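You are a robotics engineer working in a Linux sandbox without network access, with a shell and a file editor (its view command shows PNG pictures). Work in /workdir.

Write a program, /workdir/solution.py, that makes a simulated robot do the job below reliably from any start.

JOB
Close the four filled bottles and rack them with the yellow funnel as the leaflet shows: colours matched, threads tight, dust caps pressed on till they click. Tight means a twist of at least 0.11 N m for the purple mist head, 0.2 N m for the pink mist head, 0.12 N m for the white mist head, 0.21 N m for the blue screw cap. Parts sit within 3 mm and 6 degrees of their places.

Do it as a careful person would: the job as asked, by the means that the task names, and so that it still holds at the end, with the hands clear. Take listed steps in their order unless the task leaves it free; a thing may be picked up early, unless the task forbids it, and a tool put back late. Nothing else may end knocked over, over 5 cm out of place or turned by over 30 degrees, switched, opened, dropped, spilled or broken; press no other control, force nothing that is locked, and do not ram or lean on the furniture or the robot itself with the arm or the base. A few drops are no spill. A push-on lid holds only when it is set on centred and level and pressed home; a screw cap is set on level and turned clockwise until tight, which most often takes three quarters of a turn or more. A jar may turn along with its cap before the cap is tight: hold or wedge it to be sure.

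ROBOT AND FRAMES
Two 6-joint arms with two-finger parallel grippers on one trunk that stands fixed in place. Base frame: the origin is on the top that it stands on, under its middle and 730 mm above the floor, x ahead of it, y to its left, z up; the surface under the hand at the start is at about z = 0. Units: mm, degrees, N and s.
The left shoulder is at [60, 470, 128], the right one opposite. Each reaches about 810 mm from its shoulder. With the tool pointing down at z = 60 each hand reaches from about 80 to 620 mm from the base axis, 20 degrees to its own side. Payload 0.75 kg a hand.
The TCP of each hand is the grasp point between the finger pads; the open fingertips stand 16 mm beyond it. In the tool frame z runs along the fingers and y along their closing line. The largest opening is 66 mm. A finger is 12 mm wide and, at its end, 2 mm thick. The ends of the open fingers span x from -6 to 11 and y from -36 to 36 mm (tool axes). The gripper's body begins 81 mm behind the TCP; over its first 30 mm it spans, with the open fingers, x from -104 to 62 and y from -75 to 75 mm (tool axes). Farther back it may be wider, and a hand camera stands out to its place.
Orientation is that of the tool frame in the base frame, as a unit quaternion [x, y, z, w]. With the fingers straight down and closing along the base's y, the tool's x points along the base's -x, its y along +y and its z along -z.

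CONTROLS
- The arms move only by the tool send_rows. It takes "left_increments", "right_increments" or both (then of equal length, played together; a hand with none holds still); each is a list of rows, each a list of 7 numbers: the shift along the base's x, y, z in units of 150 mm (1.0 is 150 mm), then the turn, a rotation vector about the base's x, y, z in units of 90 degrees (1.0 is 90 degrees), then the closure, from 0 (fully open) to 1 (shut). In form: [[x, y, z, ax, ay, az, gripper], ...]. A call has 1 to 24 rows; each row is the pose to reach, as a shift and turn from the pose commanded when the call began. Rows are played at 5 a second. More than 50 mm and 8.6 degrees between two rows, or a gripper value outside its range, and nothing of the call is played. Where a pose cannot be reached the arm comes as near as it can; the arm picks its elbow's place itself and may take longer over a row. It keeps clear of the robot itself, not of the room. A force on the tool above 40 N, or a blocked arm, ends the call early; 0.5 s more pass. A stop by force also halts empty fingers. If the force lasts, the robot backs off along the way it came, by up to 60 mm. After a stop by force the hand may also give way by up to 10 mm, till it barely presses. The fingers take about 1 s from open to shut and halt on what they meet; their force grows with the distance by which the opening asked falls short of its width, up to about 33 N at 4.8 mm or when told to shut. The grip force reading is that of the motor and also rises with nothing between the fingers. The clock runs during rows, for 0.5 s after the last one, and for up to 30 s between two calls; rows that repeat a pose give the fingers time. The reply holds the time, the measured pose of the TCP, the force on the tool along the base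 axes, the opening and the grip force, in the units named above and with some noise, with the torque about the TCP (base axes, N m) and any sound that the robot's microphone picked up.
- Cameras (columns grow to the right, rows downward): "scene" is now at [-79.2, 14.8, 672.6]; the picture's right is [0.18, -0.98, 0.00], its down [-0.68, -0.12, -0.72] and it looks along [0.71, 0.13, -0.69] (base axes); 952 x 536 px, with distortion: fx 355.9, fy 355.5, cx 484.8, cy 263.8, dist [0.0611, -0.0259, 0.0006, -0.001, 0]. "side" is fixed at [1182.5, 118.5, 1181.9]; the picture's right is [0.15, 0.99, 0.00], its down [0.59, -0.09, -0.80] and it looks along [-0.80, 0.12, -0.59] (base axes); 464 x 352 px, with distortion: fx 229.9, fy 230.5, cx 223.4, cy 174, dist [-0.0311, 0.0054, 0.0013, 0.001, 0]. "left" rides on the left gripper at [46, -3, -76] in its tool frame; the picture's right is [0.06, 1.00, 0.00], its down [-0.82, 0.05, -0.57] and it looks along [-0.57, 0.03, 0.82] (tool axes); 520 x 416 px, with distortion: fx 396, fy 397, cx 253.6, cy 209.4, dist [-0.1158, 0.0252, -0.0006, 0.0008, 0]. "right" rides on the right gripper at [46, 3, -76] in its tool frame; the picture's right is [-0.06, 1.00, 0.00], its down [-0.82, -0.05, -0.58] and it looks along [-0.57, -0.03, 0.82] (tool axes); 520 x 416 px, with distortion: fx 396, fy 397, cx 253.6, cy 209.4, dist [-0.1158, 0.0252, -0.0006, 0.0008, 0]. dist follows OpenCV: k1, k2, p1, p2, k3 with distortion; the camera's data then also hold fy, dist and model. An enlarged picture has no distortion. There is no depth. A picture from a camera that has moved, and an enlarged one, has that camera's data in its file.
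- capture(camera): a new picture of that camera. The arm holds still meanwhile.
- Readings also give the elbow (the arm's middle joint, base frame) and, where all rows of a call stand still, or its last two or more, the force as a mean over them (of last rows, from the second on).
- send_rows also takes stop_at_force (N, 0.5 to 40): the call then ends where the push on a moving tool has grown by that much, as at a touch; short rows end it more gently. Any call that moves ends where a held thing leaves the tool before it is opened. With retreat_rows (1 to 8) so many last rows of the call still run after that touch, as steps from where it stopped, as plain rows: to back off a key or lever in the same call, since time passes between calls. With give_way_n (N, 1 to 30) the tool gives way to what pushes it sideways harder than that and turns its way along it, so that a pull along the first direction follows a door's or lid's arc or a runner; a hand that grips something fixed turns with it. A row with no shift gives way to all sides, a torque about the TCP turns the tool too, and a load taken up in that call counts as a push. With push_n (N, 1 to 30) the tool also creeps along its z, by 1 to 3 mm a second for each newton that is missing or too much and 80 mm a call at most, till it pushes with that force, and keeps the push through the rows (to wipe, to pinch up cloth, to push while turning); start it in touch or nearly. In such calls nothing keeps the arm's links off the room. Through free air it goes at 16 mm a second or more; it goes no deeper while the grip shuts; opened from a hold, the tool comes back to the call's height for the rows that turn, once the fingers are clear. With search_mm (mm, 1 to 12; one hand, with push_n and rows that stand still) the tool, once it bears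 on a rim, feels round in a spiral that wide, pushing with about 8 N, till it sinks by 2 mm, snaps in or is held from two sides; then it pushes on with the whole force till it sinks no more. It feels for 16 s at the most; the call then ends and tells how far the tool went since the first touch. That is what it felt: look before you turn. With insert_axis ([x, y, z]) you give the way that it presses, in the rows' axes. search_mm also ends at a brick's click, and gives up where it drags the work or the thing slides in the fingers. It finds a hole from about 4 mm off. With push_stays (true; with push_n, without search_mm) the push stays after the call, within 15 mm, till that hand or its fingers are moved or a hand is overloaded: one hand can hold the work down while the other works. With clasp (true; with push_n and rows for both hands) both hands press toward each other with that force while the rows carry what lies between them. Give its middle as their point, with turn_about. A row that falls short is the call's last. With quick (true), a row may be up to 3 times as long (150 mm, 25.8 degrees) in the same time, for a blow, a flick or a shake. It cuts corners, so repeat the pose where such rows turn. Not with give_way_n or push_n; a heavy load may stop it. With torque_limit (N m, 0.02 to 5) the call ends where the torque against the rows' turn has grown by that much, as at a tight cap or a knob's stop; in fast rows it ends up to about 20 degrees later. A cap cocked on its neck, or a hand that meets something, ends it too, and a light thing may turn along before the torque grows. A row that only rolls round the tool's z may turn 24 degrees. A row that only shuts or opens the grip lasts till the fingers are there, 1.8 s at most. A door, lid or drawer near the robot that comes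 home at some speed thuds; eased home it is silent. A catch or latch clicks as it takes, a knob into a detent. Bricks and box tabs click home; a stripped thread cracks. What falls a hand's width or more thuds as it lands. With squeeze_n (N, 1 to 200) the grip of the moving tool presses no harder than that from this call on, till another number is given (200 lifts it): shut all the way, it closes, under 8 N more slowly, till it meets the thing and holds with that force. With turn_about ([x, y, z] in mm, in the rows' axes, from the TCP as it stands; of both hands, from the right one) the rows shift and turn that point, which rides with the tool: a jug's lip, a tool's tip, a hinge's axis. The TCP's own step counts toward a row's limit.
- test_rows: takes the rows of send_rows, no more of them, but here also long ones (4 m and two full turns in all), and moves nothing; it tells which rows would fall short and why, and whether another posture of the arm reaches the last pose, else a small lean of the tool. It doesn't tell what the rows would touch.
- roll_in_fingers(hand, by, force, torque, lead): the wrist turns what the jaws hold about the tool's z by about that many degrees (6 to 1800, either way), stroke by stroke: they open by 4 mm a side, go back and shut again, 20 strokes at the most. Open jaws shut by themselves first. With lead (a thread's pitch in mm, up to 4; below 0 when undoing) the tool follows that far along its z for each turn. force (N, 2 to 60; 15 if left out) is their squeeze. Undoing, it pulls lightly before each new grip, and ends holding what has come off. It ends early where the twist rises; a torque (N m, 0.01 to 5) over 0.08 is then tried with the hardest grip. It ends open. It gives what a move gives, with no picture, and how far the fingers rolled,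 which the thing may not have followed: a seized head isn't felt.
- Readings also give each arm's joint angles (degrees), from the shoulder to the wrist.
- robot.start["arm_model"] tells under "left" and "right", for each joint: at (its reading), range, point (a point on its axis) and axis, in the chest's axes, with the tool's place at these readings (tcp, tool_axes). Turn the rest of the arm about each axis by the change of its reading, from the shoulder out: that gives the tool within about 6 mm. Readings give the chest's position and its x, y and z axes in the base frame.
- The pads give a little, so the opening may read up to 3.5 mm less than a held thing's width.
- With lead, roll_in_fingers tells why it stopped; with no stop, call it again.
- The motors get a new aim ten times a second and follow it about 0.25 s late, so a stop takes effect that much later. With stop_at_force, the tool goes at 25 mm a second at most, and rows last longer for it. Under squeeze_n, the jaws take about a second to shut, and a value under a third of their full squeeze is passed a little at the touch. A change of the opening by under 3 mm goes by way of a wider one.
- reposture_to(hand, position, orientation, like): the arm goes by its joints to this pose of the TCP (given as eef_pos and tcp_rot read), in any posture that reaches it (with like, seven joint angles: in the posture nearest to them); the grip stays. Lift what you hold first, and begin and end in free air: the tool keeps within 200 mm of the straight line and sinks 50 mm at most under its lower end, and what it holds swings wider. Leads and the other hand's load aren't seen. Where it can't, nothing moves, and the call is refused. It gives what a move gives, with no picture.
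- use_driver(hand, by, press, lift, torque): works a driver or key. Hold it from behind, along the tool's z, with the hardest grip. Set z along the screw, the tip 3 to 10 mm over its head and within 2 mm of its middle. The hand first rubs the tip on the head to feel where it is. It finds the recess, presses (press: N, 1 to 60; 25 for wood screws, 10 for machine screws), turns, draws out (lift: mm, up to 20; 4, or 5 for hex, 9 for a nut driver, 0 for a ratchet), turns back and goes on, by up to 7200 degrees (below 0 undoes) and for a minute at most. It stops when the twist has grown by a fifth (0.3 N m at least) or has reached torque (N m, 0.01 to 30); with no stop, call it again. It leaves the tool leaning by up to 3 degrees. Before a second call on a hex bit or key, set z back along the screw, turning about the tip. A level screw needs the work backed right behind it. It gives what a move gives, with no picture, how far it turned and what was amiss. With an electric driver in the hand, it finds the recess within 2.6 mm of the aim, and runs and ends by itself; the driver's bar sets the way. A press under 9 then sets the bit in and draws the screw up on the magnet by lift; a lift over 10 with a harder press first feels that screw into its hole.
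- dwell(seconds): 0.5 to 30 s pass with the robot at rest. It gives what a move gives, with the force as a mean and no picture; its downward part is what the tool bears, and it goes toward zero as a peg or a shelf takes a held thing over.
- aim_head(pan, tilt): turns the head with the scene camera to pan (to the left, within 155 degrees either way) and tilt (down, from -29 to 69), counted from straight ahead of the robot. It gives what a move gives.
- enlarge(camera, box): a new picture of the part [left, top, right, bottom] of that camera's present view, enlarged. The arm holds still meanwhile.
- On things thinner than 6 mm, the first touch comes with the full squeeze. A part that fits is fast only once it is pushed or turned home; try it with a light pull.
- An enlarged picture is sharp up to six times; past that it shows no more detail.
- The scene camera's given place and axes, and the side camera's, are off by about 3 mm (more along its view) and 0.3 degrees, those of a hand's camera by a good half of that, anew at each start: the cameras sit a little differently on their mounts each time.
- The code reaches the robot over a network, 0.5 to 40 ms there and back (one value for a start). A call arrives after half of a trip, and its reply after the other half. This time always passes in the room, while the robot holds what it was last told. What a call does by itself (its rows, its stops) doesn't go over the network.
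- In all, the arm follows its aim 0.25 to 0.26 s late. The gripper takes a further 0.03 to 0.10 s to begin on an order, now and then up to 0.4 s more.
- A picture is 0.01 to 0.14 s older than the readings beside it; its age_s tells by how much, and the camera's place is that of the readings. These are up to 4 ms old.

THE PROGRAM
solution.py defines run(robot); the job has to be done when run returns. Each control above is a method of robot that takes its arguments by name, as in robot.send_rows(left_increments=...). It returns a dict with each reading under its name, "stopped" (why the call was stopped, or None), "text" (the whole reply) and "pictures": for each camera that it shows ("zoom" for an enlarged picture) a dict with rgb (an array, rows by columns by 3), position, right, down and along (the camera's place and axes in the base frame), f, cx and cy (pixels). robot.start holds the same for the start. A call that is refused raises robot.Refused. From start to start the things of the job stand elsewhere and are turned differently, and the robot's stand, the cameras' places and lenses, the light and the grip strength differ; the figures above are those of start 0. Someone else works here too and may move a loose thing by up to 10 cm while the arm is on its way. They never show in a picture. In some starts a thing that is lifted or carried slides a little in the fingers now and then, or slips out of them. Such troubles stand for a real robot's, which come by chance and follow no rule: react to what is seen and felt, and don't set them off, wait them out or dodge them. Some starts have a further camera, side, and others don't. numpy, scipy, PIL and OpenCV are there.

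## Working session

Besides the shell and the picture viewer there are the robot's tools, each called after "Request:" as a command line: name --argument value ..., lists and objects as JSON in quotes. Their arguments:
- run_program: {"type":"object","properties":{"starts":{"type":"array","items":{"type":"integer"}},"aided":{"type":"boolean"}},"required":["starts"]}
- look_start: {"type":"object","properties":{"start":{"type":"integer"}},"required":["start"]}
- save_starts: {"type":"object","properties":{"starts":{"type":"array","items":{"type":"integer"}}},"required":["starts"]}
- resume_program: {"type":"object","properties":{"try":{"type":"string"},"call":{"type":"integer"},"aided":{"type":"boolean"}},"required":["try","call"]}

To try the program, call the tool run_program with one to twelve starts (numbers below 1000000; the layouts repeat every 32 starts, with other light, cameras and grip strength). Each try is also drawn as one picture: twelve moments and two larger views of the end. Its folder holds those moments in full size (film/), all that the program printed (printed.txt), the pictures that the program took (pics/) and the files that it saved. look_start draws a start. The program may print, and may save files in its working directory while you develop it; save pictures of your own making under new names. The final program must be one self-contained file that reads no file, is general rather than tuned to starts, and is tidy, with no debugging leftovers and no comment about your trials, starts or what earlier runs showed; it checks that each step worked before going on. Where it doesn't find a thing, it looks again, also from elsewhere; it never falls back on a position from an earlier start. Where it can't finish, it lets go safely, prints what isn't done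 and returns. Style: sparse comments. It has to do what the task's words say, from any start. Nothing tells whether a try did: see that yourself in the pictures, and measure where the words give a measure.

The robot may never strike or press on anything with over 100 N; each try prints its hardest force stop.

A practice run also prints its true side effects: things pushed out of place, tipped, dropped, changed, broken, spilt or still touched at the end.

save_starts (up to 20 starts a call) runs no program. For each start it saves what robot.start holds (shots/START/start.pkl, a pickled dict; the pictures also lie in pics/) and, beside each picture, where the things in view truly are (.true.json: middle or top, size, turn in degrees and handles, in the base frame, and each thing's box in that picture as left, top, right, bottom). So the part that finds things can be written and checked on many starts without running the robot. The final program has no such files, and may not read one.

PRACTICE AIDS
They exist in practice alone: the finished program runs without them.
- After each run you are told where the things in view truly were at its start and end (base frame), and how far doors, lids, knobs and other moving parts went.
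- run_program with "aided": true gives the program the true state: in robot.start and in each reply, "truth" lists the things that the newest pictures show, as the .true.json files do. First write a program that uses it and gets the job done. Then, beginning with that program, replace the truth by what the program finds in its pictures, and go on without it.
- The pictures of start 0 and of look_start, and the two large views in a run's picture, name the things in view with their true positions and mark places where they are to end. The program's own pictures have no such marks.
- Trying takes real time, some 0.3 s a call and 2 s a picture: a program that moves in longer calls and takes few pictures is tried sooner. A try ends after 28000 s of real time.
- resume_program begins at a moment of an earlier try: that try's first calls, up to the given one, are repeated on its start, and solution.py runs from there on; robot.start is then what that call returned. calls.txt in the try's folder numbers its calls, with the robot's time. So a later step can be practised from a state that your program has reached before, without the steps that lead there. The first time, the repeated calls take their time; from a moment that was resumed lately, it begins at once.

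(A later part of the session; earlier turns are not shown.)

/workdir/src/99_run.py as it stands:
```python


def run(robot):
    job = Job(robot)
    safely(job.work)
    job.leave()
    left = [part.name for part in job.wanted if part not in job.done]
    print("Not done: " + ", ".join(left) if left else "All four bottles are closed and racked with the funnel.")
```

Request:
run_program --starts '[165,182,231,232,233,234,236,247,251,255]' --aided true

```text
start 165: the program ran to its end; ended at 899 s after 591 calls; force stops 1, the hardest at 43 N; side effects: none; picture: runs/030_start165/film.png
truly, at the start (base frame, mm): yellow funnel middle [479.0, -184.0, 30.0], turned 12.0 degrees; purple-banded bottle middle [476.0, 68.0, 46.0], turned 157.0 degrees; pink-banded bottle middle [500.0, -81.0, 46.0], turned -158.0 degrees; white-banded bottle middle [306.0, 66.0, 55.0], turned -143.0 degrees; refill bottle middle [334.0, -170.0, 78.0], turned -103.0 degrees; purple mist head middle [405.0, -195.0, 74.0], turned -90.0 degrees; purple dust cap middle [367.0, -267.0, 19.0], turned 0.0 degrees; pink mist head middle [405.0, -250.0, 74.0], turned -90.0 degrees; pink dust cap middle [451.0, -263.0, 10.0], turned 55.0 degrees; white mist head middle [405.0, -140.0, 74.0], turned -90.0 degrees; blue screw cap middle [436.0, -359.0, 13.0], turned -175.0 degrees; flip lid of the solution bottle middle [444.0, -489.0, 163.0], turned to -0.0 degrees (shut 0.0, open 150.0); teal cap middle [444.0, -489.0, 153.0], turned 160.0 degrees; purple spray button middle [339.0, -473.0, 107.0], slid to -0.0 (shut 0.0, open 5.0); purple spray head middle [339.0, -473.0, 75.0], turned -30.0 degrees; pink spray button middle [282.0, -482.0, 107.0], slid to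 -0.0 (shut 0.0, open 5.0)
truly, at the end (base frame, mm): yellow funnel middle [213.0, -280.0, 40.0], turned -64.0 degrees; purple-banded bottle middle [214.0, -90.0, 54.0], turned 114.0 degrees; pink-banded bottle middle [214.0, -152.0, 54.0], turned -156.0 degrees; white-banded bottle middle [214.0, -218.0, 55.0], turned -117.0 degrees; refill bottle middle [213.0, -15.0, 78.0], turned -68.0 degrees; purple mist head middle [214.0, -90.0, 69.0], turned 120.0 degrees; purple dust cap middle [214.0, -90.0, 114.0], turned 20.0 degrees; pink mist head middle [214.0, -152.0, 69.0], turned 130.0 degrees; pink dust cap middle [214.0, -152.0, 114.0], turned 85.0 degrees; white mist head middle [214.0, -218.0, 71.0], turned 88.0 degrees; white dust cap middle [214.0, -218.0, 116.0], turned 27.0 degrees; blue screw cap middle [213.0, -15.0, 143.0], turned -175.0 degrees; pink spray button middle [282.0, -482.0, 107.0], slid to -0.0 (shut 0.0, open 5.0); purple spray button middle [339.0, -473.0, 107.0], slid to -0.0 (shut 0.0, open 5.0); white spray button middle [212.0, -455.0, 109.0], slid to -0.0 (shut 0.0, open 5.0); flip lid of the solution bottle middle [444.0, -489.0, 163.0], turned to -0.0 degrees (shut 0.0, open 150.0)
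truly, parts that move: flip lid of the solution bottle turns from 0 (shut) to 150 (open) degrees: -0 at the start, -0 to -0 on the way, -0 at the end; purple spray button slides from 0 (shut) to 5 (open) mm: -0 at the start, -0 to -0 on the way, -0 at the end; pink spray button slides from 0 (shut) to 5 (open) mm: -0 at the start, -0 to -0 on the way, -0 at the end; white spray button slides from 0 (shut) to 5 (open) mm: -0 at the start, -0 to -0 on the way, -0 at the end; green spray button slides from 0 (shut) to 5 (open) mm: -0 at the start, -0 to -0 on the way, -0 at the end; dip tube of the purple head turns from -32 (shut) to 32 (open) degrees: -0.1 at the start, -0.1 to -0.1 on the way, -0.1 at the end; dip tube of the white head turns from -32 (shut) to 32 (open) degrees: -0.1 at the start, -0.1 to -0.1 on the way, -0.1 at the end; blue spray button slides from 0 (shut) to 5 (open) mm: -0 at the start, -0 to -0 on the way, -0 at the end
the pink dust cap is not where it should be

start 182: the program ran to its end; ended at 724 s after 499 calls; force stops 0; side effects: none; picture: runs/030_start182/film.png
truly, at the start (base frame, mm): yellow funnel middle [504.0, -154.0, 30.0], turned -180.0 degrees; purple-banded bottle middle [497.0, -274.0, 46.0], turned 12.0 degrees; pink-banded bottle middle [503.0, 71.0, 46.0], turned 44.0 degrees; white-banded bottle middle [162.0, 152.0, 47.0], turned -132.0 degrees; refill bottle middle [338.0, -94.0, 78.0], turned 135.0 degrees; purple mist head middle [405.0, -195.0, 74.0], turned -90.0 degrees; purple dust cap middle [280.0, -299.0, 11.0], turned -90.0 degrees; pink mist head middle [405.0, -250.0, 74.0], turned -90.0 degrees; pink dust cap middle [320.0, -18.0, 19.0], turned 47.0 degrees; white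 mist head middle [405.0, -140.0, 74.0], turned -90.0 degrees; white dust cap middle [511.0, 6.0, 11.0], turned 101.0 degrees; blue screw cap middle [317.0, -372.0, 12.0], turned -134.0 degrees; flip lid of the solution bottle middle [444.0, -489.0, 163.0], turned to -0.0 degrees (shut 0.0, open 150.0); teal cap middle [444.0, -489.0, 153.0], turned 160.0 degrees; purple spray button middle [339.0, -473.0, 107.0], slid to -0.0 (shut 0.0, open 5.0); purple spray head middle [339.0, -473.0, 75.0], turned -30.0 degrees
truly, at the end (base frame, mm): yellow funnel middle [214.0, -280.0, 40.0], turned -149.0 degrees; purple-banded bottle middle [214.0, -90.0, 54.0], turned 50.0 degrees; pink-banded bottle middle [214.0, -152.0, 54.0], turned 104.0 degrees; white-banded bottle middle [214.0, -218.0, 55.0], turned -108.0 degrees; refill bottle middle [215.0, -15.0, 78.0], turned 133.0 degrees; purple mist head middle [214.0, -90.0, 69.0], turned 124.0 degrees; purple dust cap middle [214.0, -90.0, 114.0], turned -60.0 degrees; pink mist head middle [214.0, -152.0, 69.0], turned 123.0 degrees; pink dust cap middle [214.0, -152.0, 114.0], turned 48.0 degrees; white mist head middle [214.0, -218.0, 71.0], turned 100.0 degrees; white dust cap middle [214.0, -218.0, 116.0], turned 160.0 degrees; blue screw cap middle [215.0, -15.0, 143.0], turned -107.0 degrees; pink spray button middle [282.0, -482.0, 107.0], slid to -0.0 (shut 0.0, open 5.0); purple spray button middle [339.0, -473.0, 107.0], slid to -0.0 (shut 0.0, open 5.0); flip lid of the solution bottle middle [444.0, -489.0, 163.0], turned to -0.0 degrees (shut 0.0, open 150.0); white spray button middle [212.0, -455.0, 109.0], slid to -0.0 (shut 0.0, open 5.0)
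truly, parts that move: flip lid of the solution bottle turns from 0 (shut) to 150 (open) degrees: -0 at the start, -0 to -0 on the way, -0 at the end; purple spray button slides from 0 (shut) to 5 (open) mm: -0 at the start, -0 to -0 on the way, -0 at the end; pink spray button slides from 0 (shut) to 5 (open) mm: -0 at the start, -0 to -0 on the way, -0 at the end; white spray button slides from 0 (shut) to 5 (open) mm: -0 at the start, -0 to -0 on the way, -0 at the end; green spray button slides from 0 (shut) to 5 (open) mm: -0 at the start, -0 to -0 on the way, -0 at the end; blue spray button slides from 0 (shut) to 5 (open) mm: -0 at the start, -0 to -0 on the way, -0 at the end; dip tube of the green head turns from -32 (shut) to 32 (open) degrees: -0.1 at the start, -0.1 to -0.1 on the way, -0.1 at the end; dip tube of the white head turns from -32 (shut) to 32 (open) degrees: -0.1 at the start, -0.1 to -0.1 on the way, -0.1 at the end
the fingers did not get round the pink-banded bottle
the fingers did not get round the white-banded bottle

start 231: the program ran to its end; ended at 910 s after 604 calls; force stops 0; side effects: none; picture: runs/030_start231/film.png
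truly, at the start (base frame, mm): yellow funnel middle [468.0, -342.0, 30.0], turned 32.0 degrees; purple-banded bottle middle [260.0, -184.0, 45.0], turned 16.0 degrees; pink-banded bottle middle [342.0, -201.0, 54.0], turned -66.0 degrees; white-banded bottle middle [469.0, -16.0, 47.0], turned 132.0 degrees; refill bottle middle [334.0, -104.0, 78.0], turned -2.0 degrees; purple mist head middle [405.0, -195.0, 74.0], turned -90.0 degrees; purple dust cap middle [525.0, -199.0, 11.0], turned 95.0 degrees; pink mist head middle [405.0, -250.0, 74.0], turned -90.0 degrees; white mist head middle [405.0, -140.0, 74.0], turned -90.0 degrees; white dust cap middle [311.0, -322.0, 19.0], turned -60.0 degrees; blue screw cap middle [247.0, 73.0, 8.0], turned -131.0 degrees; green spray button middle [330.0, 370.0, 109.0], slid to -0.0 (shut 0.0, open 5.0); green spray head middle [330.0, 370.0, 77.0], turned -120.0 degrees; white spray button middle [212.0, -455.0, 109.0], slid to -0.0 (shut 0.0, open 5.0); purple spray button middle [339.0, -473.0, 107.0], slid to -0.0 (shut 0.0, open 5.0); pink spray button middle [282.0, -482.0, 107.0], slid to -0.0 (shut 0.0, open 5.0)
truly, at the end (base frame, mm): yellow funnel middle [214.0, -279.0, 40.0], turned 123.0 degrees; purple-banded bottle middle [214.0, -89.0, 54.0], turned -27.0 degrees; pink-banded bottle middle [214.0, -151.0, 54.0], turned -91.0 degrees; white-banded bottle middle [214.0, -217.0, 55.0], turned -160.0 degrees; refill bottle middle [213.0, -13.0, 78.0], turned -49.0 degrees; purple mist head middle [214.0, -89.0, 69.0], turned 111.0 degrees; purple dust cap middle [214.0, -89.0, 114.0], turned 147.0 degrees; pink mist head middle [214.0, -151.0, 69.0], turned 86.0 degrees; pink dust cap middle [214.0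, -151.0, 114.0], turned -8.0 degrees; white mist head middle [214.0, -217.0, 71.0], turned 109.0 degrees; white dust cap middle [214.0, -217.0, 116.0], turned -29.0 degrees; blue screw cap middle [213.0, -13.0, 143.0], turned 84.0 degrees; pink spray button middle [282.0, -482.0, 107.0], slid to -0.0 (shut 0.0, open 5.0); purple spray button middle [339.0, -473.0, 107.0], slid to -0.0 (shut 0.0, open 5.0); flip lid of the solution bottle middle [444.0, -489.0, 163.0], turned to -0.0 degrees (shut 0.0, open 150.0); white spray button middle [212.0, -455.0, 109.0], slid to -0.0 (shut 0.0, open 5.0)
truly, parts that move: green spray button slides from 0 (shut) to 5 (open) mm: -0 at the start, -0 to -0 on the way, -0 at the end; white spray button slides from 0 (shut) to 5 (open) mm: -0 at the start, -0 to -0 on the way, -0 at the end; purple spray button slides from 0 (shut) to 5 (open) mm: -0 at the start, -0 to -0 on the way, -0 at the end; pink spray button slides from 0 (shut) to 5 (open) mm: -0 at the start, -0 to -0 on the way, -0 at the end; flip lid of the solution bottle turns from 0 (shut) to 150 (open) degrees: -0 at the start, -0 to -0 on the way, -0 at the end; blue spray button slides from 0 (shut) to 5 (open) mm: -0 at the start, -0 to -0 on the way, -0 at the end; dip tube of the white head turns from -32 (shut) to 32 (open) degrees: -0.1 at the start, -0.1 to -0.1 on the way, -0.1 at the end; dip tube of the purple head turns from -32 (shut) to 32 (open) degrees: -0.1 at the start, -0.1 to -0.1 on the way, -0.1 at the end

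start 232: the program ran to its end; ended at 341 s after 220 calls; force stops 0; side effects: none; picture: runs/030_start232/film.png
truly, at the start (base frame, mm): yellow funnel middle [465.0, -171.0, 30.0], turned 121.0 degrees; purple-banded bottle middle [434.0, -18.0, 54.0], turned 149.0 degrees; pink-banded bottle middle [480.0, -280.0, 46.0], turned -145.0 degrees; white-banded bottle middle [248.0, 79.0, 47.0], turned 74.0 degrees; refill bottle middle [194.0, 157.0, 70.0], turned 20.0 degrees; purple mist head middle [405.0, -195.0, 74.0], turned -90.0 degrees; purple dust cap middle [277.0, -125.0, 11.0], turned 96.0 degrees; pink mist head middle [405.0, -250.0, 74.0], turned -90.0 degrees; white mist head middle [405.0, -140.0, 74.0], turned -90.0 degrees; white dust cap middle [369.0, -168.0, 19.0], turned 165.0 degrees; blue screw cap middle [466.0, -365.0, 8.0], turned -14.0 degrees; flip lid of the solution bottle middle [444.0, -488.0, 163.0], turned to -0.0 degrees (shut 0.0, open 150.0); teal cap middle [444.0, -489.0, 153.0], turned 160.0 degrees; purple spray button middle [339.0, -473.0, 107.0], slid to -0.0 (shut 0.0, open 5.0); purple spray head middle [339.0, -473.0, 75.0], turned -30.0 degrees; pink spray button middle [282.0, -481.0, 107.0], slid to -0.0 (shut 0.0, open 5.0)
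truly, at the end (base frame, mm): yellow funnel middle [465.0, -171.0, 30.0], turned 121.0 degrees; purple-banded bottle middle [213.0, -90.0, 54.0], turned 179.0 degrees; pink-banded bottle middle [213.0, -152.0, 54.0], turned -105.0 degrees; white-banded bottle middle [214.0, -217.0, 55.0], turned 104.0 degrees; refill bottle middle [213.0, -15.0, 78.0], turned 7.0 degrees; purple mist head middle [405.0, -195.0, 74.0], turned -90.0 degrees; purple dust cap middle [277.0, -125.0, 11.0], turned 96.0 degrees; pink mist head middle [405.0, -250.0, 74.0], turned -90.0 degrees; pink dust cap middle [320.0, -260.0, 19.0], turned 87.0 degrees; white mist head middle [405.0, -140.0, 74.0], turned -90.0 degrees; white dust cap middle [369.0, -168.0, 19.0], turned 165.0 degrees; blue screw cap middle [466.0, -365.0, 8.0], turned -14.0 degrees; bottle rack middle [210.0, -140.0, 16.0], turned -90.0 degrees; sprayer board middle [365.0, -140.0, 47.0], turned -90.0 degrees; pink spray button middle [282.0, -481.0, 107.0], slid to -0.0 (shut 0.0, open 5.0); purple spray button middle [339.0, -473.0, 107.0], slid to -0.0 (shut 0.0, open 5.0)
truly, parts that move: flip lid of the solution bottle turns from 0 (shut) to 150 (open) degrees: -0 at the start, -0 to -0 on the way, -0 at the end; purple spray button slides from 0 (shut) to 5 (open) mm: -0 at the start, -0 to -0 on the way, -0 at the end; pink spray button slides from 0 (shut) to 5 (open) mm: -0 at the start, -0 to -0 on the way, -0 at the end; white spray button slides from 0 (shut) to 5 (open) mm: -0 at the start, -0 to -0 on the way, -0 at the end; green spray button slides from 0 (shut) to 5 (open) mm: -0 at the start, -0 to -0 on the way, -0 at the end; dip tube of the white head turns from -32 (shut) to 32 (open) degrees: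 -0.1 at the start, -0.1 to -0.1 on the way, -0.1 at the end; dip tube of the purple head turns from -32 (shut) to 32 (open) degrees: -0.1 at the start, -0.1 to -0.1 on the way, -0.1 at the end; blue spray button slides from 0 (shut) to 5 (open) mm: -0 at the start, -0 to -0 on the way, -0 at the end
the left hand cannot move straight there
the left hand cannot move straight there
the left hand cannot move straight there

start 233: the program ran to its end; ended at 726 s after 471 calls; force stops 0; side effects: none; picture: runs/030_start233/film.png
truly, at the start (base frame, mm): yellow funnel middle [430.0, -402.0, 30.0], turned 9.0 degrees; purple-banded bottle middle [337.0, 2.0, 54.0], turned -13.0 degrees; pink-banded bottle middle [260.0, -1.0, 46.0], turned -91.0 degrees; white-banded bottle middle [252.0, 169.0, 47.0], turned -166.0 degrees; refill bottle middle [401.0, 32.0, 78.0], turned -90.0 degrees; purple mist head middle [405.0, -195.0, 74.0], turned -90.0 degrees; pink mist head middle [405.0, -250.0, 74.0], turned -90.0 degrees; white mist head middle [405.0, -140.0, 74.0], turned -90.0 degrees; white dust cap middle [360.0, -91.0, 19.0], turned 80.0 degrees; blue screw cap middle [487.0, 31.0, 8.0], turned 106.0 degrees; white spray button middle [212.0, -455.0, 109.0], slid to -0.0 (shut 0.0, open 5.0); purple spray button middle [339.0, -473.0, 107.0], slid to -0.0 (shut 0.0, open 5.0); pink spray button middle [282.0, -482.0, 107.0], slid to -0.0 (shut 0.0, open 5.0); white spray head middle [212.0, -455.0, 77.0], turned 70.0 degrees; flip lid of the solution bottle middle [444.0, -489.0, 163.0], turned to -0.0 degrees (shut 0.0, open 150.0); purple spray head middle [339.0, -473.0, 75.0], turned -30.0 degrees
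truly, at the end (base frame, mm): yellow funnel middle [215.0, -278.0, 40.0], turned -32.0 degrees; purple-banded bottle middle [216.0, -88.0, 54.0], turned -34.0 degrees; pink-banded bottle middle [215.0, -150.0, 54.0], turned -11.0 degrees; white-banded bottle middle [216.0, -216.0, 55.0], turned 144.0 degrees; refill bottle middle [216.0, -13.0, 78.0], turned -122.0 degrees; purple mist head middle [216.0, -88.0, 69.0], turned 122.0 degrees; purple dust cap middle [216.0, -88.0, 114.0], turned 93.0 degrees; pink mist head middle [215.0, -150.0, 69.0], turned 121.0 degrees; pink dust cap middle [215.0, -150.0, 114.0], turned 154.0 degrees; white mist head middle [216.0, -216.0, 71.0], turned 94.0 degrees; white dust cap middle [216.0, -216.0, 116.0], turned 90.0 degrees; blue screw cap middle [216.0, -13.0, 143.0], turned -5.0 degrees; pink spray button middle [282.0, -482.0, 107.0], slid to -0.0 (shut 0.0, open 5.0); white spray button middle [212.0, -455.0, 109.0], slid to -0.0 (shut 0.0, open 5.0); purple spray button middle [339.0, -473.0, 107.0], slid to -0.0 (shut 0.0, open 5.0); flip lid of the solution bottle middle [444.0, -489.0, 163.0], turned to -0.0 degrees (shut 0.0, open 150.0)
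truly, parts that move: white spray button slides from 0 (shut) to 5 (open) mm: -0 at the start, -0 to -0 on the way, -0 at the end; purple spray button slides from 0 (shut) to 5 (open) mm: -0 at the start, -0 to -0 on the way, -0 at the end; pink spray button slides from 0 (shut) to 5 (open) mm: -0 at the start, -0 to -0 on the way, -0 at the end; flip lid of the solution bottle turns from 0 (shut) to 150 (open) degrees: -0 at the start, -0 to -0 on the way, -0 at the end; green spray button slides from 0 (shut) to 5 (open) mm: -0 at the start, -0 to -0 on the way, -0 at the end; blue spray button slides from 0 (shut) to 5 (open) mm: -0 at the start, -0 to -0 on the way, -0 at the end; dip tube of the blue head turns from -32 (shut) to 32 (open) degrees: -0.1 at the start, -0.1 to -0.1 on the way, -0.1 at the end; dip tube of the white head turns from -32 (shut) to 32 (open) degrees: -0.1 at the start, -0.1 to -0.1 on the way, -0.1 at the end

start 234: the program ran to its end; ended at 846 s after 542 calls; force stops 0; side effects: none; picture: runs/030_start234/film.png
truly, at the start (base frame, mm): yellow funnel middle [471.0, -113.0, 30.0], turned -57.0 degrees; purple-banded bottle middle [500.0, 10.0, 46.0], turned 128.0 degrees; pink-banded bottle middle [298.0, -60.0, 54.0], turned 68.0 degrees; white-banded bottle middle [494.0, -228.0, 47.0], turned -122.0 degrees; refill bottle middle [167.0, 113.0, 70.0], turned -19.0 degrees; purple mist head middle [405.0, -195.0, 74.0], turned -90.0 degrees; purple dust cap middle [372.0, -307.0, 19.0], turned -27.0 degrees; pink mist head middle [405.0, -250.0, 74.0], turned -90.0 degrees; pink dust cap middle [322.0, -214.0, 19.0], turned -46.0 degrees; white mist head middle [405.0, -140.0, 74.0], turned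 -90.0 degrees; blue screw cap middle [361.0, -355.0, 16.0], turned -140.0 degrees; flip lid of the solution bottle middle [444.0, -489.0, 163.0], turned to -0.0 degrees (shut 0.0, open 150.0); teal cap middle [444.0, -489.0, 153.0], turned 160.0 degrees; purple spray button middle [339.0, -473.0, 107.0], slid to -0.0 (shut 0.0, open 5.0); green spray button middle [330.0, 370.0, 109.0], slid to -0.0 (shut 0.0, open 5.0); purple spray head middle [339.0, -473.0, 75.0], turned -30.0 degrees
truly, at the end (base frame, mm): yellow funnel middle [214.0, -280.0, 40.0], turned -137.0 degrees; purple-banded bottle middle [215.0, -90.0, 54.0], turned 113.0 degrees; pink-banded bottle middle [215.0, -152.0, 54.0], turned 63.0 degrees; white-banded bottle middle [214.0, -218.0, 55.0], turned -99.0 degrees; refill bottle middle [216.0, -16.0, 78.0], turned -33.0 degrees; purple mist head middle [215.0, -90.0, 69.0], turned 123.0 degrees; purple dust cap middle [215.0, -90.0, 114.0], turned 3.0 degrees; pink mist head middle [215.0, -152.0, 69.0], turned 127.0 degrees; pink dust cap middle [215.0, -152.0, 114.0], turned -30.0 degrees; white mist head middle [214.0, -218.0, 71.0], turned 101.0 degrees; white dust cap middle [214.0, -218.0, 116.0], turned -68.0 degrees; blue screw cap middle [216.0, -16.0, 143.0], turned 176.0 degrees; pink spray button middle [282.0, -482.0, 107.0], slid to -0.0 (shut 0.0, open 5.0); purple spray button middle [339.0, -473.0, 107.0], slid to -0.0 (shut 0.0, open 5.0); flip lid of the solution bottle middle [444.0, -489.0, 163.0], turned to -0.0 degrees (shut 0.0, open 150.0); white spray button middle [212.0, -455.0, 109.0], slid to -0.0 (shut 0.0, open 5.0)
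truly, parts that move: flip lid of the solution bottle turns from 0 (shut) to 150 (open) degrees: -0 at the start, -0 to -0 on the way, -0 at the end; purple spray button slides from 0 (shut) to 5 (open) mm: -0 at the start, -0 to -0 on the way, -0 at the end; green spray button slides from 0 (shut) to 5 (open) mm: -0 at the start, -0 to -0 on the way, -0 at the end; pink spray button slides from 0 (shut) to 5 (open) mm: -0 at the start, -0 to -0 on the way, -0 at the end; white spray button slides from 0 (shut) to 5 (open) mm: -0 at the start, -0 to -0 on the way, -0 at the end; blue spray button slides from 0 (shut) to 5 (open) mm: -0 at the start, -0 to -0 on the way, -0 at the end; dip tube of the purple head turns from -32 (shut) to 32 (open) degrees: -0.1 at the start, -0.1 to -0.1 on the way, -0.1 at the end; dip tube of the white head turns from -32 (shut) to 32 (open) degrees: -0.1 at the start, -0.1 to -0.1 on the way, -0.1 at the end
the white dust cap is not where it should be

start 236: the program ran to its end; ended at 829 s after 542 calls; force stops 0; side effects: none; picture: runs/030_start236/film.png
truly, at the start (base frame, mm): yellow funnel middle [461.0, -262.0, 30.0], turned -42.0 degrees; purple-banded bottle middle [509.0, 128.0, 46.0], turned 134.0 degrees; pink-banded bottle middle [508.0, 55.0, 46.0], turned 131.0 degrees; white-banded bottle middle [261.0, 180.0, 47.0], turned 107.0 degrees; refill bottle middle [403.0, -5.0, 78.0], turned 58.0 degrees; purple mist head middle [405.0, -145.0, 74.0], turned -90.0 degrees; purple dust cap middle [333.0, -337.0, 10.0], turned 180.0 degrees; pink mist head middle [405.0, -200.0, 74.0], turned -90.0 degrees; pink dust cap middle [498.0, -119.0, 11.0], turned 85.0 degrees; white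 mist head middle [405.0, -90.0, 74.0], turned -90.0 degrees; blue screw cap middle [331.0, -109.0, 16.0], turned -16.0 degrees; lab beaker middle [480.0, 570.0, 48.0], turned -160.0 degrees; green spray button middle [330.0, 420.0, 109.0], slid to -0.0 (shut 0.0, open 5.0); green spray head middle [330.0, 420.0, 77.0], turned -120.0 degrees; sponge middle [240.0, 570.0, 16.0]; green-topped spray bottle middle [330.0, 420.0, 47.0], turned -120.0 degrees
truly, at the end (base frame, mm): yellow funnel middle [214.0, -229.0, 40.0], turned 35.0 degrees; purple-banded bottle middle [214.0, -40.0, 54.0], turned 90.0 degrees; pink-banded bottle middle [214.0, -102.0, 54.0], turned 82.0 degrees; white-banded bottle middle [214.0, -168.0, 55.0], turned 10.0 degrees; refill bottle middle [214.0, 34.0, 78.0], turned 30.0 degrees; purple mist head middle [214.0, -40.0, 69.0], turned 128.0 degrees; purple dust cap middle [214.0, -40.0, 114.0], turned -20.0 degrees; pink mist head middle [214.0, -102.0, 69.0], turned 123.0 degrees; pink dust cap middle [214.0, -102.0, 114.0], turned 112.0 degrees; white mist head middle [214.0, -168.0, 71.0], turned 93.0 degrees; white dust cap middle [214.0, -168.0, 116.0], turned 119.0 degrees; blue screw cap middle [214.0, 34.0, 143.0], turned -70.0 degrees; pink spray button middle [282.0, -432.0, 107.0], slid to -0.0 (shut 0.0, open 5.0); green spray button middle [330.0, 420.0, 109.0], slid to -0.0 (shut 0.0, open 5.0); flip lid of the solution bottle middle [444.0, -439.0, 163.0], turned to -0.0 degrees (shut 0.0, open 150.0); purple spray button middle [339.0, -423.0, 107.0], slid to -0.0 (shut 0.0, open 5.0)
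truly, parts that move: green spray button slides from 0 (shut) to 5 (open) mm: -0 at the start, -0 to -0 on the way, -0 at the end; blue spray button slides from 0 (shut) to 5 (open) mm: -0 at the start, -0 to -0 on the way, -0 at the end; white spray button slides from 0 (shut) to 5 (open) mm: -0 at the start, -0 to -0 on the way, -0 at the end; pink spray button slides from 0 (shut) to 5 (open) mm: -0 at the start, -0 to -0 on the way, -0 at the end; flip lid of the solution bottle turns from 0 (shut) to 150 (open) degrees: -0 at the start, -0 to -0 on the way, -0 at the end; purple spray button slides from 0 (shut) to 5 (open) mm: -0 at the start, -0 to -0 on the way, -0 at the end; dip tube of the purple head turns from -32 (shut) to 32 (open) degrees: -0.1 at the start, -0.1 to -0.1 on the way, -0.1 at the end; dip tube of the pink head turns from -32 (shut) to 32 (open) degrees: -0.1 at the start, -0.1 to -0.1 on the way, -0.1 at the end
the fingers did not get round the pink-banded bottle
the fingers did not get round the white dust cap

start 247: the program ran to its end; ended at 746 s after 494 calls; force stops 0; side effects: none; picture: runs/030_start247/film.png
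truly, at the start (base frame, mm): yellow funnel middle [493.0, -260.0, 30.0], turned 163.0 degrees; purple-banded bottle middle [391.0, -390.0, 46.0], turned 149.0 degrees; pink-banded bottle middle [358.0, -120.0, 54.0], turned -146.0 degrees; white-banded bottle middle [463.0, -49.0, 47.0], turned 171.0 degrees; refill bottle middle [431.0, 38.0, 78.0], turned 11.0 degrees; purple mist head middle [405.0, -195.0, 74.0], turned -90.0 degrees; purple dust cap middle [275.0, -138.0, 11.0], turned -4.0 degrees; pink mist head middle [405.0, -250.0, 74.0], turned -90.0 degrees; pink dust cap middle [497.0, -376.0, 11.0], turned -114.0 degrees; white mist head middle [405.0, -140.0, 74.0], turned -90.0 degrees; white dust cap middle [520.0, -184.0, 11.0], turned -39.0 degrees; blue screw cap middle [448.0, -153.0, 13.0], turned -80.0 degrees; white spray button middle [212.0, -455.0, 109.0], slid to -0.0 (shut 0.0, open 5.0); purple spray button middle [339.0, -473.0, 107.0], slid to -0.0 (shut 0.0, open 5.0); pink spray button middle [282.0, -482.0, 107.0], slid to -0.0 (shut 0.0, open 5.0); flip lid of the solution bottle middle [444.0, -489.0, 163.0], turned to -0.0 degrees (shut 0.0, open 150.0)
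truly, at the end (base frame, mm): yellow funnel middle [215.0, -280.0, 40.0], turned 116.0 degrees; purple-banded bottle middle [214.0, -91.0, 54.0], turned -168.0 degrees; pink-banded bottle middle [215.0, -153.0, 54.0], turned 139.0 degrees; white-banded bottle middle [215.0, -218.0, 55.0], turned -131.0 degrees; refill bottle middle [214.0, -16.0, 78.0], turned -14.0 degrees; purple mist head middle [214.0, -91.0, 69.0], turned 123.0 degrees; purple dust cap middle [214.0, -91.0, 114.0], turned -92.0 degrees; pink mist head middle [215.0, -153.0, 69.0], turned 107.0 degrees; pink dust cap middle [215.0, -153.0, 114.0], turned -63.0 degrees; white mist head middle [215.0, -218.0, 71.0], turned 115.0 degrees; white dust cap middle [215.0, -218.0, 116.0], turned -11.0 degrees; blue screw cap middle [214.0, -16.0, 143.0], turned -130.0 degrees; pink spray button middle [282.0, -482.0, 107.0], slid to -0.0 (shut 0.0, open 5.0); purple spray button middle [339.0, -473.0, 107.0], slid to -0.0 (shut 0.0, open 5.0); flip lid of the solution bottle middle [444.0, -489.0, 163.0], turned to -0.0 degrees (shut 0.0, open 150.0); white spray button middle [212.0, -455.0, 109.0], slid to -0.0 (shut 0.0, open 5.0)
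truly, parts that move: white spray button slides from 0 (shut) to 5 (open) mm: -0 at the start, -0 to -0 on the way, -0 at the end; purple spray button slides from 0 (shut) to 5 (open) mm: -0 at the start, -0 to -0 on the way, -0 at the end; pink spray button slides from 0 (shut) to 5 (open) mm: -0 at the start, -0 to -0 on the way, -0 at the end; flip lid of the solution bottle turns from 0 (shut) to 150 (open) degrees: -0 at the start, -0 to -0 on the way, -0 at the end; green spray button slides from 0 (shut) to 5 (open) mm: -0 at the start, -0 to -0 on the way, -0 at the end; blue spray button slides from 0 (shut) to 5 (open) mm: -0 at the start, -0 to -0 on the way, -0 at the end; dip tube of the purple head turns from -32 (shut) to 32 (open) degrees: -0.1 at the start, -0.1 to -0.1 on the way, -0.1 at the end; dip tube of the white head turns from -32 (shut) to 32 (open) degrees: -0.1 at the start, -0.1 to -0.1 on the way, -0.1 at the end
the yellow funnel is not where it should be
no clear way for the right hand

start 251: the program ran to its end; ended at 735 s after 481 calls; force stops 0; side effects: none; picture: runs/030_start251/film.png
truly, at the start (base frame, mm): yellow funnel middle [454.0, -351.0, 30.0], turned -50.0 degrees; purple-banded bottle middle [260.0, -156.0, 44.0], turned 78.0 degrees; pink-banded bottle middle [298.0, -260.0, 54.0], turned -99.0 degrees; white-banded bottle middle [302.0, 45.0, 55.0], turned -111.0 degrees; refill bottle middle [373.0, 58.0, 78.0], turned 9.0 degrees; purple mist head middle [405.0, -195.0, 74.0], turned -90.0 degrees; purple dust cap middle [500.0, -95.0, 11.0], turned -131.0 degrees; pink mist head middle [405.0, -250.0, 74.0], turned -90.0 degrees; pink dust cap middle [387.0, -385.0, 11.0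], turned -159.0 degrees; white mist head middle [405.0, -140.0, 74.0], turned -90.0 degrees; white dust cap middle [260.0, 143.0, 11.0], turned -46.0 degrees; blue screw cap middle [316.0, -355.0, 16.0], turned 176.0 degrees; purple spray button middle [339.0, -473.0, 107.0], slid to -0.0 (shut 0.0, open 5.0); flip lid of the solution bottle middle [444.0, -489.0, 163.0], turned to -0.0 degrees (shut 0.0, open 150.0); white spray button middle [212.0, -455.0, 109.0], slid to -0.0 (shut 0.0, open 5.0); pink spray button middle [282.0, -482.0, 107.0], slid to -0.0 (shut 0.0, open 5.0)
truly, at the end (base frame, mm): yellow funnel middle [214.0, -279.0, 40.0], turned 50.0 degrees; purple-banded bottle middle [213.0, -90.0, 54.0], turned 25.0 degrees; pink-banded bottle middle [214.0, -152.0, 54.0], turned -97.0 degrees; white-banded bottle middle [214.0, -218.0, 55.0], turned 132.0 degrees; refill bottle middle [214.0, -16.0, 78.0], turned -11.0 degrees; purple mist head middle [213.0, -90.0, 69.0], turned 118.0 degrees; purple dust cap middle [213.0, -90.0, 114.0], turned -100.0 degrees; pink mist head middle [214.0, -152.0, 69.0], turned 116.0 degrees; pink dust cap middle [214.0, -152.0, 114.0], turned -118.0 degrees; white mist head middle [214.0, -218.0, 71.0], turned 83.0 degrees; white dust cap middle [214.0, -218.0, 116.0], turned -117.0 degrees; blue screw cap middle [214.0, -16.0, 143.0], turned 147.0 degrees; pink spray button middle [282.0, -482.0, 107.0], slid to -0.0 (shut 0.0, open 5.0); flip lid of the solution bottle middle [444.0, -489.0, 163.0], turned to -0.0 degrees (shut 0.0, open 150.0); purple spray button middle [339.0, -473.0, 107.0], slid to -0.0 (shut 0.0, open 5.0); white spray button middle [212.0, -455.0, 109.0], slid to -0.0 (shut 0.0, open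 5.0)
truly, parts that move: purple spray button slides from 0 (shut) to 5 (open) mm: -0 at the start, -0 to -0 on the way, -0 at the end; flip lid of the solution bottle turns from 0 (shut) to 150 (open) degrees: -0 at the start, -0 to -0 on the way, -0 at the end; white spray button slides from 0 (shut) to 5 (open) mm: -0 at the start, -0 to -0 on the way, -0 at the end; pink spray button slides from 0 (shut) to 5 (open) mm: -0 at the start, -0 to -0 on the way, -0 at the end; green spray button slides from 0 (shut) to 5 (open) mm: -0 at the start, -0 to -0 on the way, -0 at the end; blue spray button slides from 0 (shut) to 5 (open) mm: -0 at the start, -0 to -0 on the way, -0 at the end; dip tube of the white head turns from -32 (shut) to 32 (open) degrees: -0.1 at the start, -0.1 to -0.1 on the way, -0.1 at the end; dip tube of the purple head turns from -32 (shut) to 32 (open) degrees: -0.1 at the start, -0.1 to -0.1 on the way, -0.1 at the end
the fingers did not get round the purple dust cap

start 255: the program ran to its end; ended at 772 s after 496 calls; force stops 0; side effects: none; picture: runs/030_start255/film.png
truly, at the start (base frame, mm): yellow funnel middle [469.0, -152.0, 30.0], turned -3.0 degrees; purple-banded bottle middle [489.0, -339.0, 46.0], turned 173.0 degrees; pink-banded bottle middle [190.0, 147.0, 46.0], turned -30.0 degrees; white-banded bottle middle [262.0, -4.0, 48.0], turned -78.0 degrees; refill bottle middle [411.0, -53.0, 78.0], turned -80.0 degrees; purple mist head middle [405.0, -195.0, 74.0], turned -90.0 degrees; purple dust cap middle [355.0, -213.0, 19.0], turned 31.0 degrees; pink mist head middle [405.0, -250.0, 74.0], turned -90.0 degrees; pink dust cap middle [425.0, -408.0, 11.0], turned -130.0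 degrees; white mist head middle [405.0, -140.0, 74.0], turned -90.0 degrees; white dust cap middle [388.0, -373.0, 10.0], turned 179.0 degrees; blue screw cap middle [507.0, -4.0, 8.0], turned -16.0 degrees; green spray button middle [330.0, 370.0, 109.0], slid to -0.0 (shut 0.0, open 5.0); green spray head middle [330.0, 370.0, 77.0], turned -120.0 degrees; purple spray button middle [339.0, -473.0, 107.0], slid to -0.0 (shut 0.0, open 5.0); flip lid of the solution bottle middle [444.0, -489.0, 163.0], turned to -0.0 degrees (shut 0.0, open 150.0)
truly, at the end (base frame, mm): yellow funnel middle [215.0, -280.0, 40.0], turned -83.0 degrees; purple-banded bottle middle [215.0, -90.0, 54.0], turned -153.0 degrees; pink-banded bottle middle [215.0, -152.0, 54.0], turned 23.0 degrees; white-banded bottle middle [215.0, -218.0, 55.0], turned -166.0 degrees; refill bottle middle [215.0, -16.0, 78.0], turned -66.0 degrees; purple mist head middle [215.0, -90.0, 69.0], turned 122.0 degrees; purple dust cap middle [215.0, -90.0, 114.0], turned 50.0 degrees; pink mist head middle [215.0, -152.0, 69.0], turned 120.0 degrees; pink dust cap middle [215.0, -152.0, 114.0], turned -81.0 degrees; white mist head middle [215.0, -218.0, 71.0], turned 76.0 degrees; white dust cap middle [215.0, -218.0, 116.0], turned -112.0 degrees; blue screw cap middle [215.0, -16.0, 143.0], turned -96.0 degrees; pink spray button middle [282.0, -482.0, 107.0], slid to -0.0 (shut 0.0, open 5.0); purple spray button middle [339.0, -473.0, 107.0], slid to -0.0 (shut 0.0, open 5.0); flip lid of the solution bottle middle [444.0, -489.0, 163.0], turned to -0.0 degrees (shut 0.0, open 150.0); white spray button middle [212.0, -455.0, 109.0], slid to -0.0 (shut 0.0, open 5.0)
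truly, parts that move: green spray button slides from 0 (shut) to 5 (open) mm: -0 at the start, -0 to -0 on the way, -0 at the end; purple spray button slides from 0 (shut) to 5 (open) mm: -0 at the start, -0 to -0 on the way, -0 at the end; flip lid of the solution bottle turns from 0 (shut) to 150 (open) degrees: -0 at the start, -0 to -0 on the way, -0 at the end; pink spray button slides from 0 (shut) to 5 (open) mm: -0 at the start, -0 to -0 on the way, -0 at the end; white spray button slides from 0 (shut) to 5 (open) mm: -0 at the start, -0 to -0 on the way, -0 at the end; blue spray button slides from 0 (shut) to 5 (open) mm: -0 at the start, -0 to -0 on the way, -0 at the end; dip tube of the purple head turns from -32 (shut) to 32 (open) degrees: -0.1 at the start, -0.1 to -0.1 on the way, -0.1 at the end; dip tube of the pink head turns from -32 (shut) to 32 (open) degrees: -0.1 at the start, -0.1 to -0.1 on the way, -0.1 at the end
```

```bash
cd /workdir && ls && wc -l src/*.py && cat build.sh && ls runs | tail -12 && tail -40 runs/030_start232/out.txt
```

```text
__pycache__
build.sh
dev
pics
py
runs
shots
solution.py
src
start0
    79 src/00_head.py
   158 src/10_arm.py
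   292 src/20_view.py
   227 src/25_parts.py
   249 src/30_bot.py
   133 src/40_look.py
   416 src/45_find.py
   271 src/50_hands.py
   304 src/60_job.py
     8 src/99_run.py
  2137 total
#!/bin/bash
cd /workdir; cat src/[0-8]*.py ${@:-src/99_run.py} > solution.py; cat src/[0-8]*.py > dev/core.py; python3 -m py_compile solution.py
029_start209
029_start212
030_start165
030_start182
030_start231
030_start232
030_start233
030_start234
030_start236
030_start247
030_start251
030_start255
94|171   grip v32 0.77*0.85 gap 30.5 dmid [0.0 0.0 -0.3] daxis 0.1 e[1 1 0] t0/1
98|177   lower from [-0.1 0.5 27.6] to [-0.2 0.0 14.2] F [-0 -0 -1]
99|179   lower from [-0.2 0.0 14.2] to [-0.6 -0.1 0.2] F [-2 -1 -2]
103|182   fit v34 0.14*0.86 moved [-0.3 0.3 0.1] e[1 0 0] t0/0
103|182 DONE purple-banded bottle [-1 0 0] t0 y179
103|182 PICK pink-banded bottle [475 -283 1] [0.0 0.0 1.0] right tilt 0 low 32.0 skew 0 cost 21 w537
108|190   fit v36 0.34*0.85 moved [0.8 0.1 0.1] e[0 -1 1] t0/0
113|199   shut gap 30.1 F[-2 -2 1]
115|201   grip v37 0.71*0.84 gap 30.1 dmid [0.2 0.0 0.6] daxis 0.6 e[-0 0 -1] t1/0
119|207   grip v39 0.69*0.70 gap 30.1 dmid [-0.2 0.1 0.2] daxis 0.2 e[1 0 -1] t1/0
125|216   lower from [-0.6 -0.3 27.6] to [-0.1 -0.1 13.9] F [1 2 -2]
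126|217   lower from [-0.1 -0.1 13.9] to [-0.2 -0.5 0.2] F [1 -1 0]
130|220   fit v41 0.31*0.69 moved [-0.4 0.1 0.0] e[1 0 -0] t0/0
130|220 DONE pink-banded bottle [-1 0 0] t0 y-105
130|220 PICK white-banded bottle [244 76 0] [0.0 0.0 1.0] right tilt -10 low 32.0 skew 0 cost 25 w640
134|227   fit v43 0.65*0.79 moved [0.1 0.1 0.0] e[1 -0 0] t0/0
138|235   shut gap 36.6 F[-1 0 -0]
140|237   grip v44 0.78*0.76 gap 36.6 dmid [-0.3 0.1 -0.1] daxis 0.2 e[1 0 1] t0/0
144|241   grip v46 0.48*0.75 gap 36.6 dmid [0.5 -0.1 -1.2] daxis 0.3 e[-0 -0 1] t0/0
151|251   lower from [0.4 0.1 27.7] to [0.0 0.2 19.9] F [-3 -4 14]
153|253   grip v47 0.45*0.77 gap 36.6 dmid [0.1 0.0 -0.3] daxis 0.2 e[-0 -0 1] t1/1
159|261   lower from [0.0 -0.3 27.5] to [-0.3 0.6 14.0] F [0 0 -1]
160|262   lower from [-0.3 0.6 14.0] to [0.1 0.2 1.3] F [-2 -2 10]
165|267   fit v49 0.18*0.75 moved [0.0 0.6 -0.1] e[-0 1 -0] t0/0
165|267 DONE white-banded bottle [0 0 0] t0 y104
165|267 PICK refill bottle [190 154 1] [0.0 0.0 1.0] left tilt 0 low 66.0 skew 0 cost 13 w776
170|279   fit v51 0.25*0.58 moved [1.2 -0.9 0.1] e[1 -2 1] t0/0
178|292   shut gap 52.1 F[0 0 -0]
180|294   grip v52 0.13*0.53 gap 52.1 dmid [0.8 0.4 0.3] daxis 0.3 e[1 -1 1] t1/0
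184|297   grip v54 0.59*0.56 ALT(0.54) gap 52.1 dmid [-1.0 -0.4 -0.5] daxis 9.0 e[-0 2 0] t9/1
191|307   lower from [-0.2 -2.2 26.5] to [0.2 -1.3 19.9] F [1 -4 4]
193|308   grip v55 0.66*0.48 gap 52.1 dmid [-0.6 0.5 -0.4] daxis 0.2 e[0 2 1] t2/7
200|318   lower from [-0.1 -0.2 29.9] to [1.0 -0.7 18.7] F [-2 8 -3]
202|319   grip v56 0.64*0.58 gap 52.1 dmid [-0.4 -0.2 0.0] daxis 0.4 e[-0 1 1] t1/6
209|328   lower from [-0.6 1.5 26.5] to [1.7 -1.9 18.5] F [2 -7 0]
211|330   grip v57 0.58*0.62 gap 51.6 dmid [-0.4 0.6 0.0] daxis 0.6 e[0 2 1] t0/6
218|339   lower from [-0.5 1.5 24.7] to [-0.2 -0.6 16.4] F [-2 2 -3]
219|340   lower from [-0.2 -0.6 16.4] to [-0.3 1.0 1.8] F [0 1 -1]
220|342 RECOVER the left hand cannot move straight there
220|342 EXC Trouble('the left hand cannot move straight there') recover:2076 recover:2071 free_hands:2062 withdraw:2247 withdraw:1823 glide:870 straight:865
```

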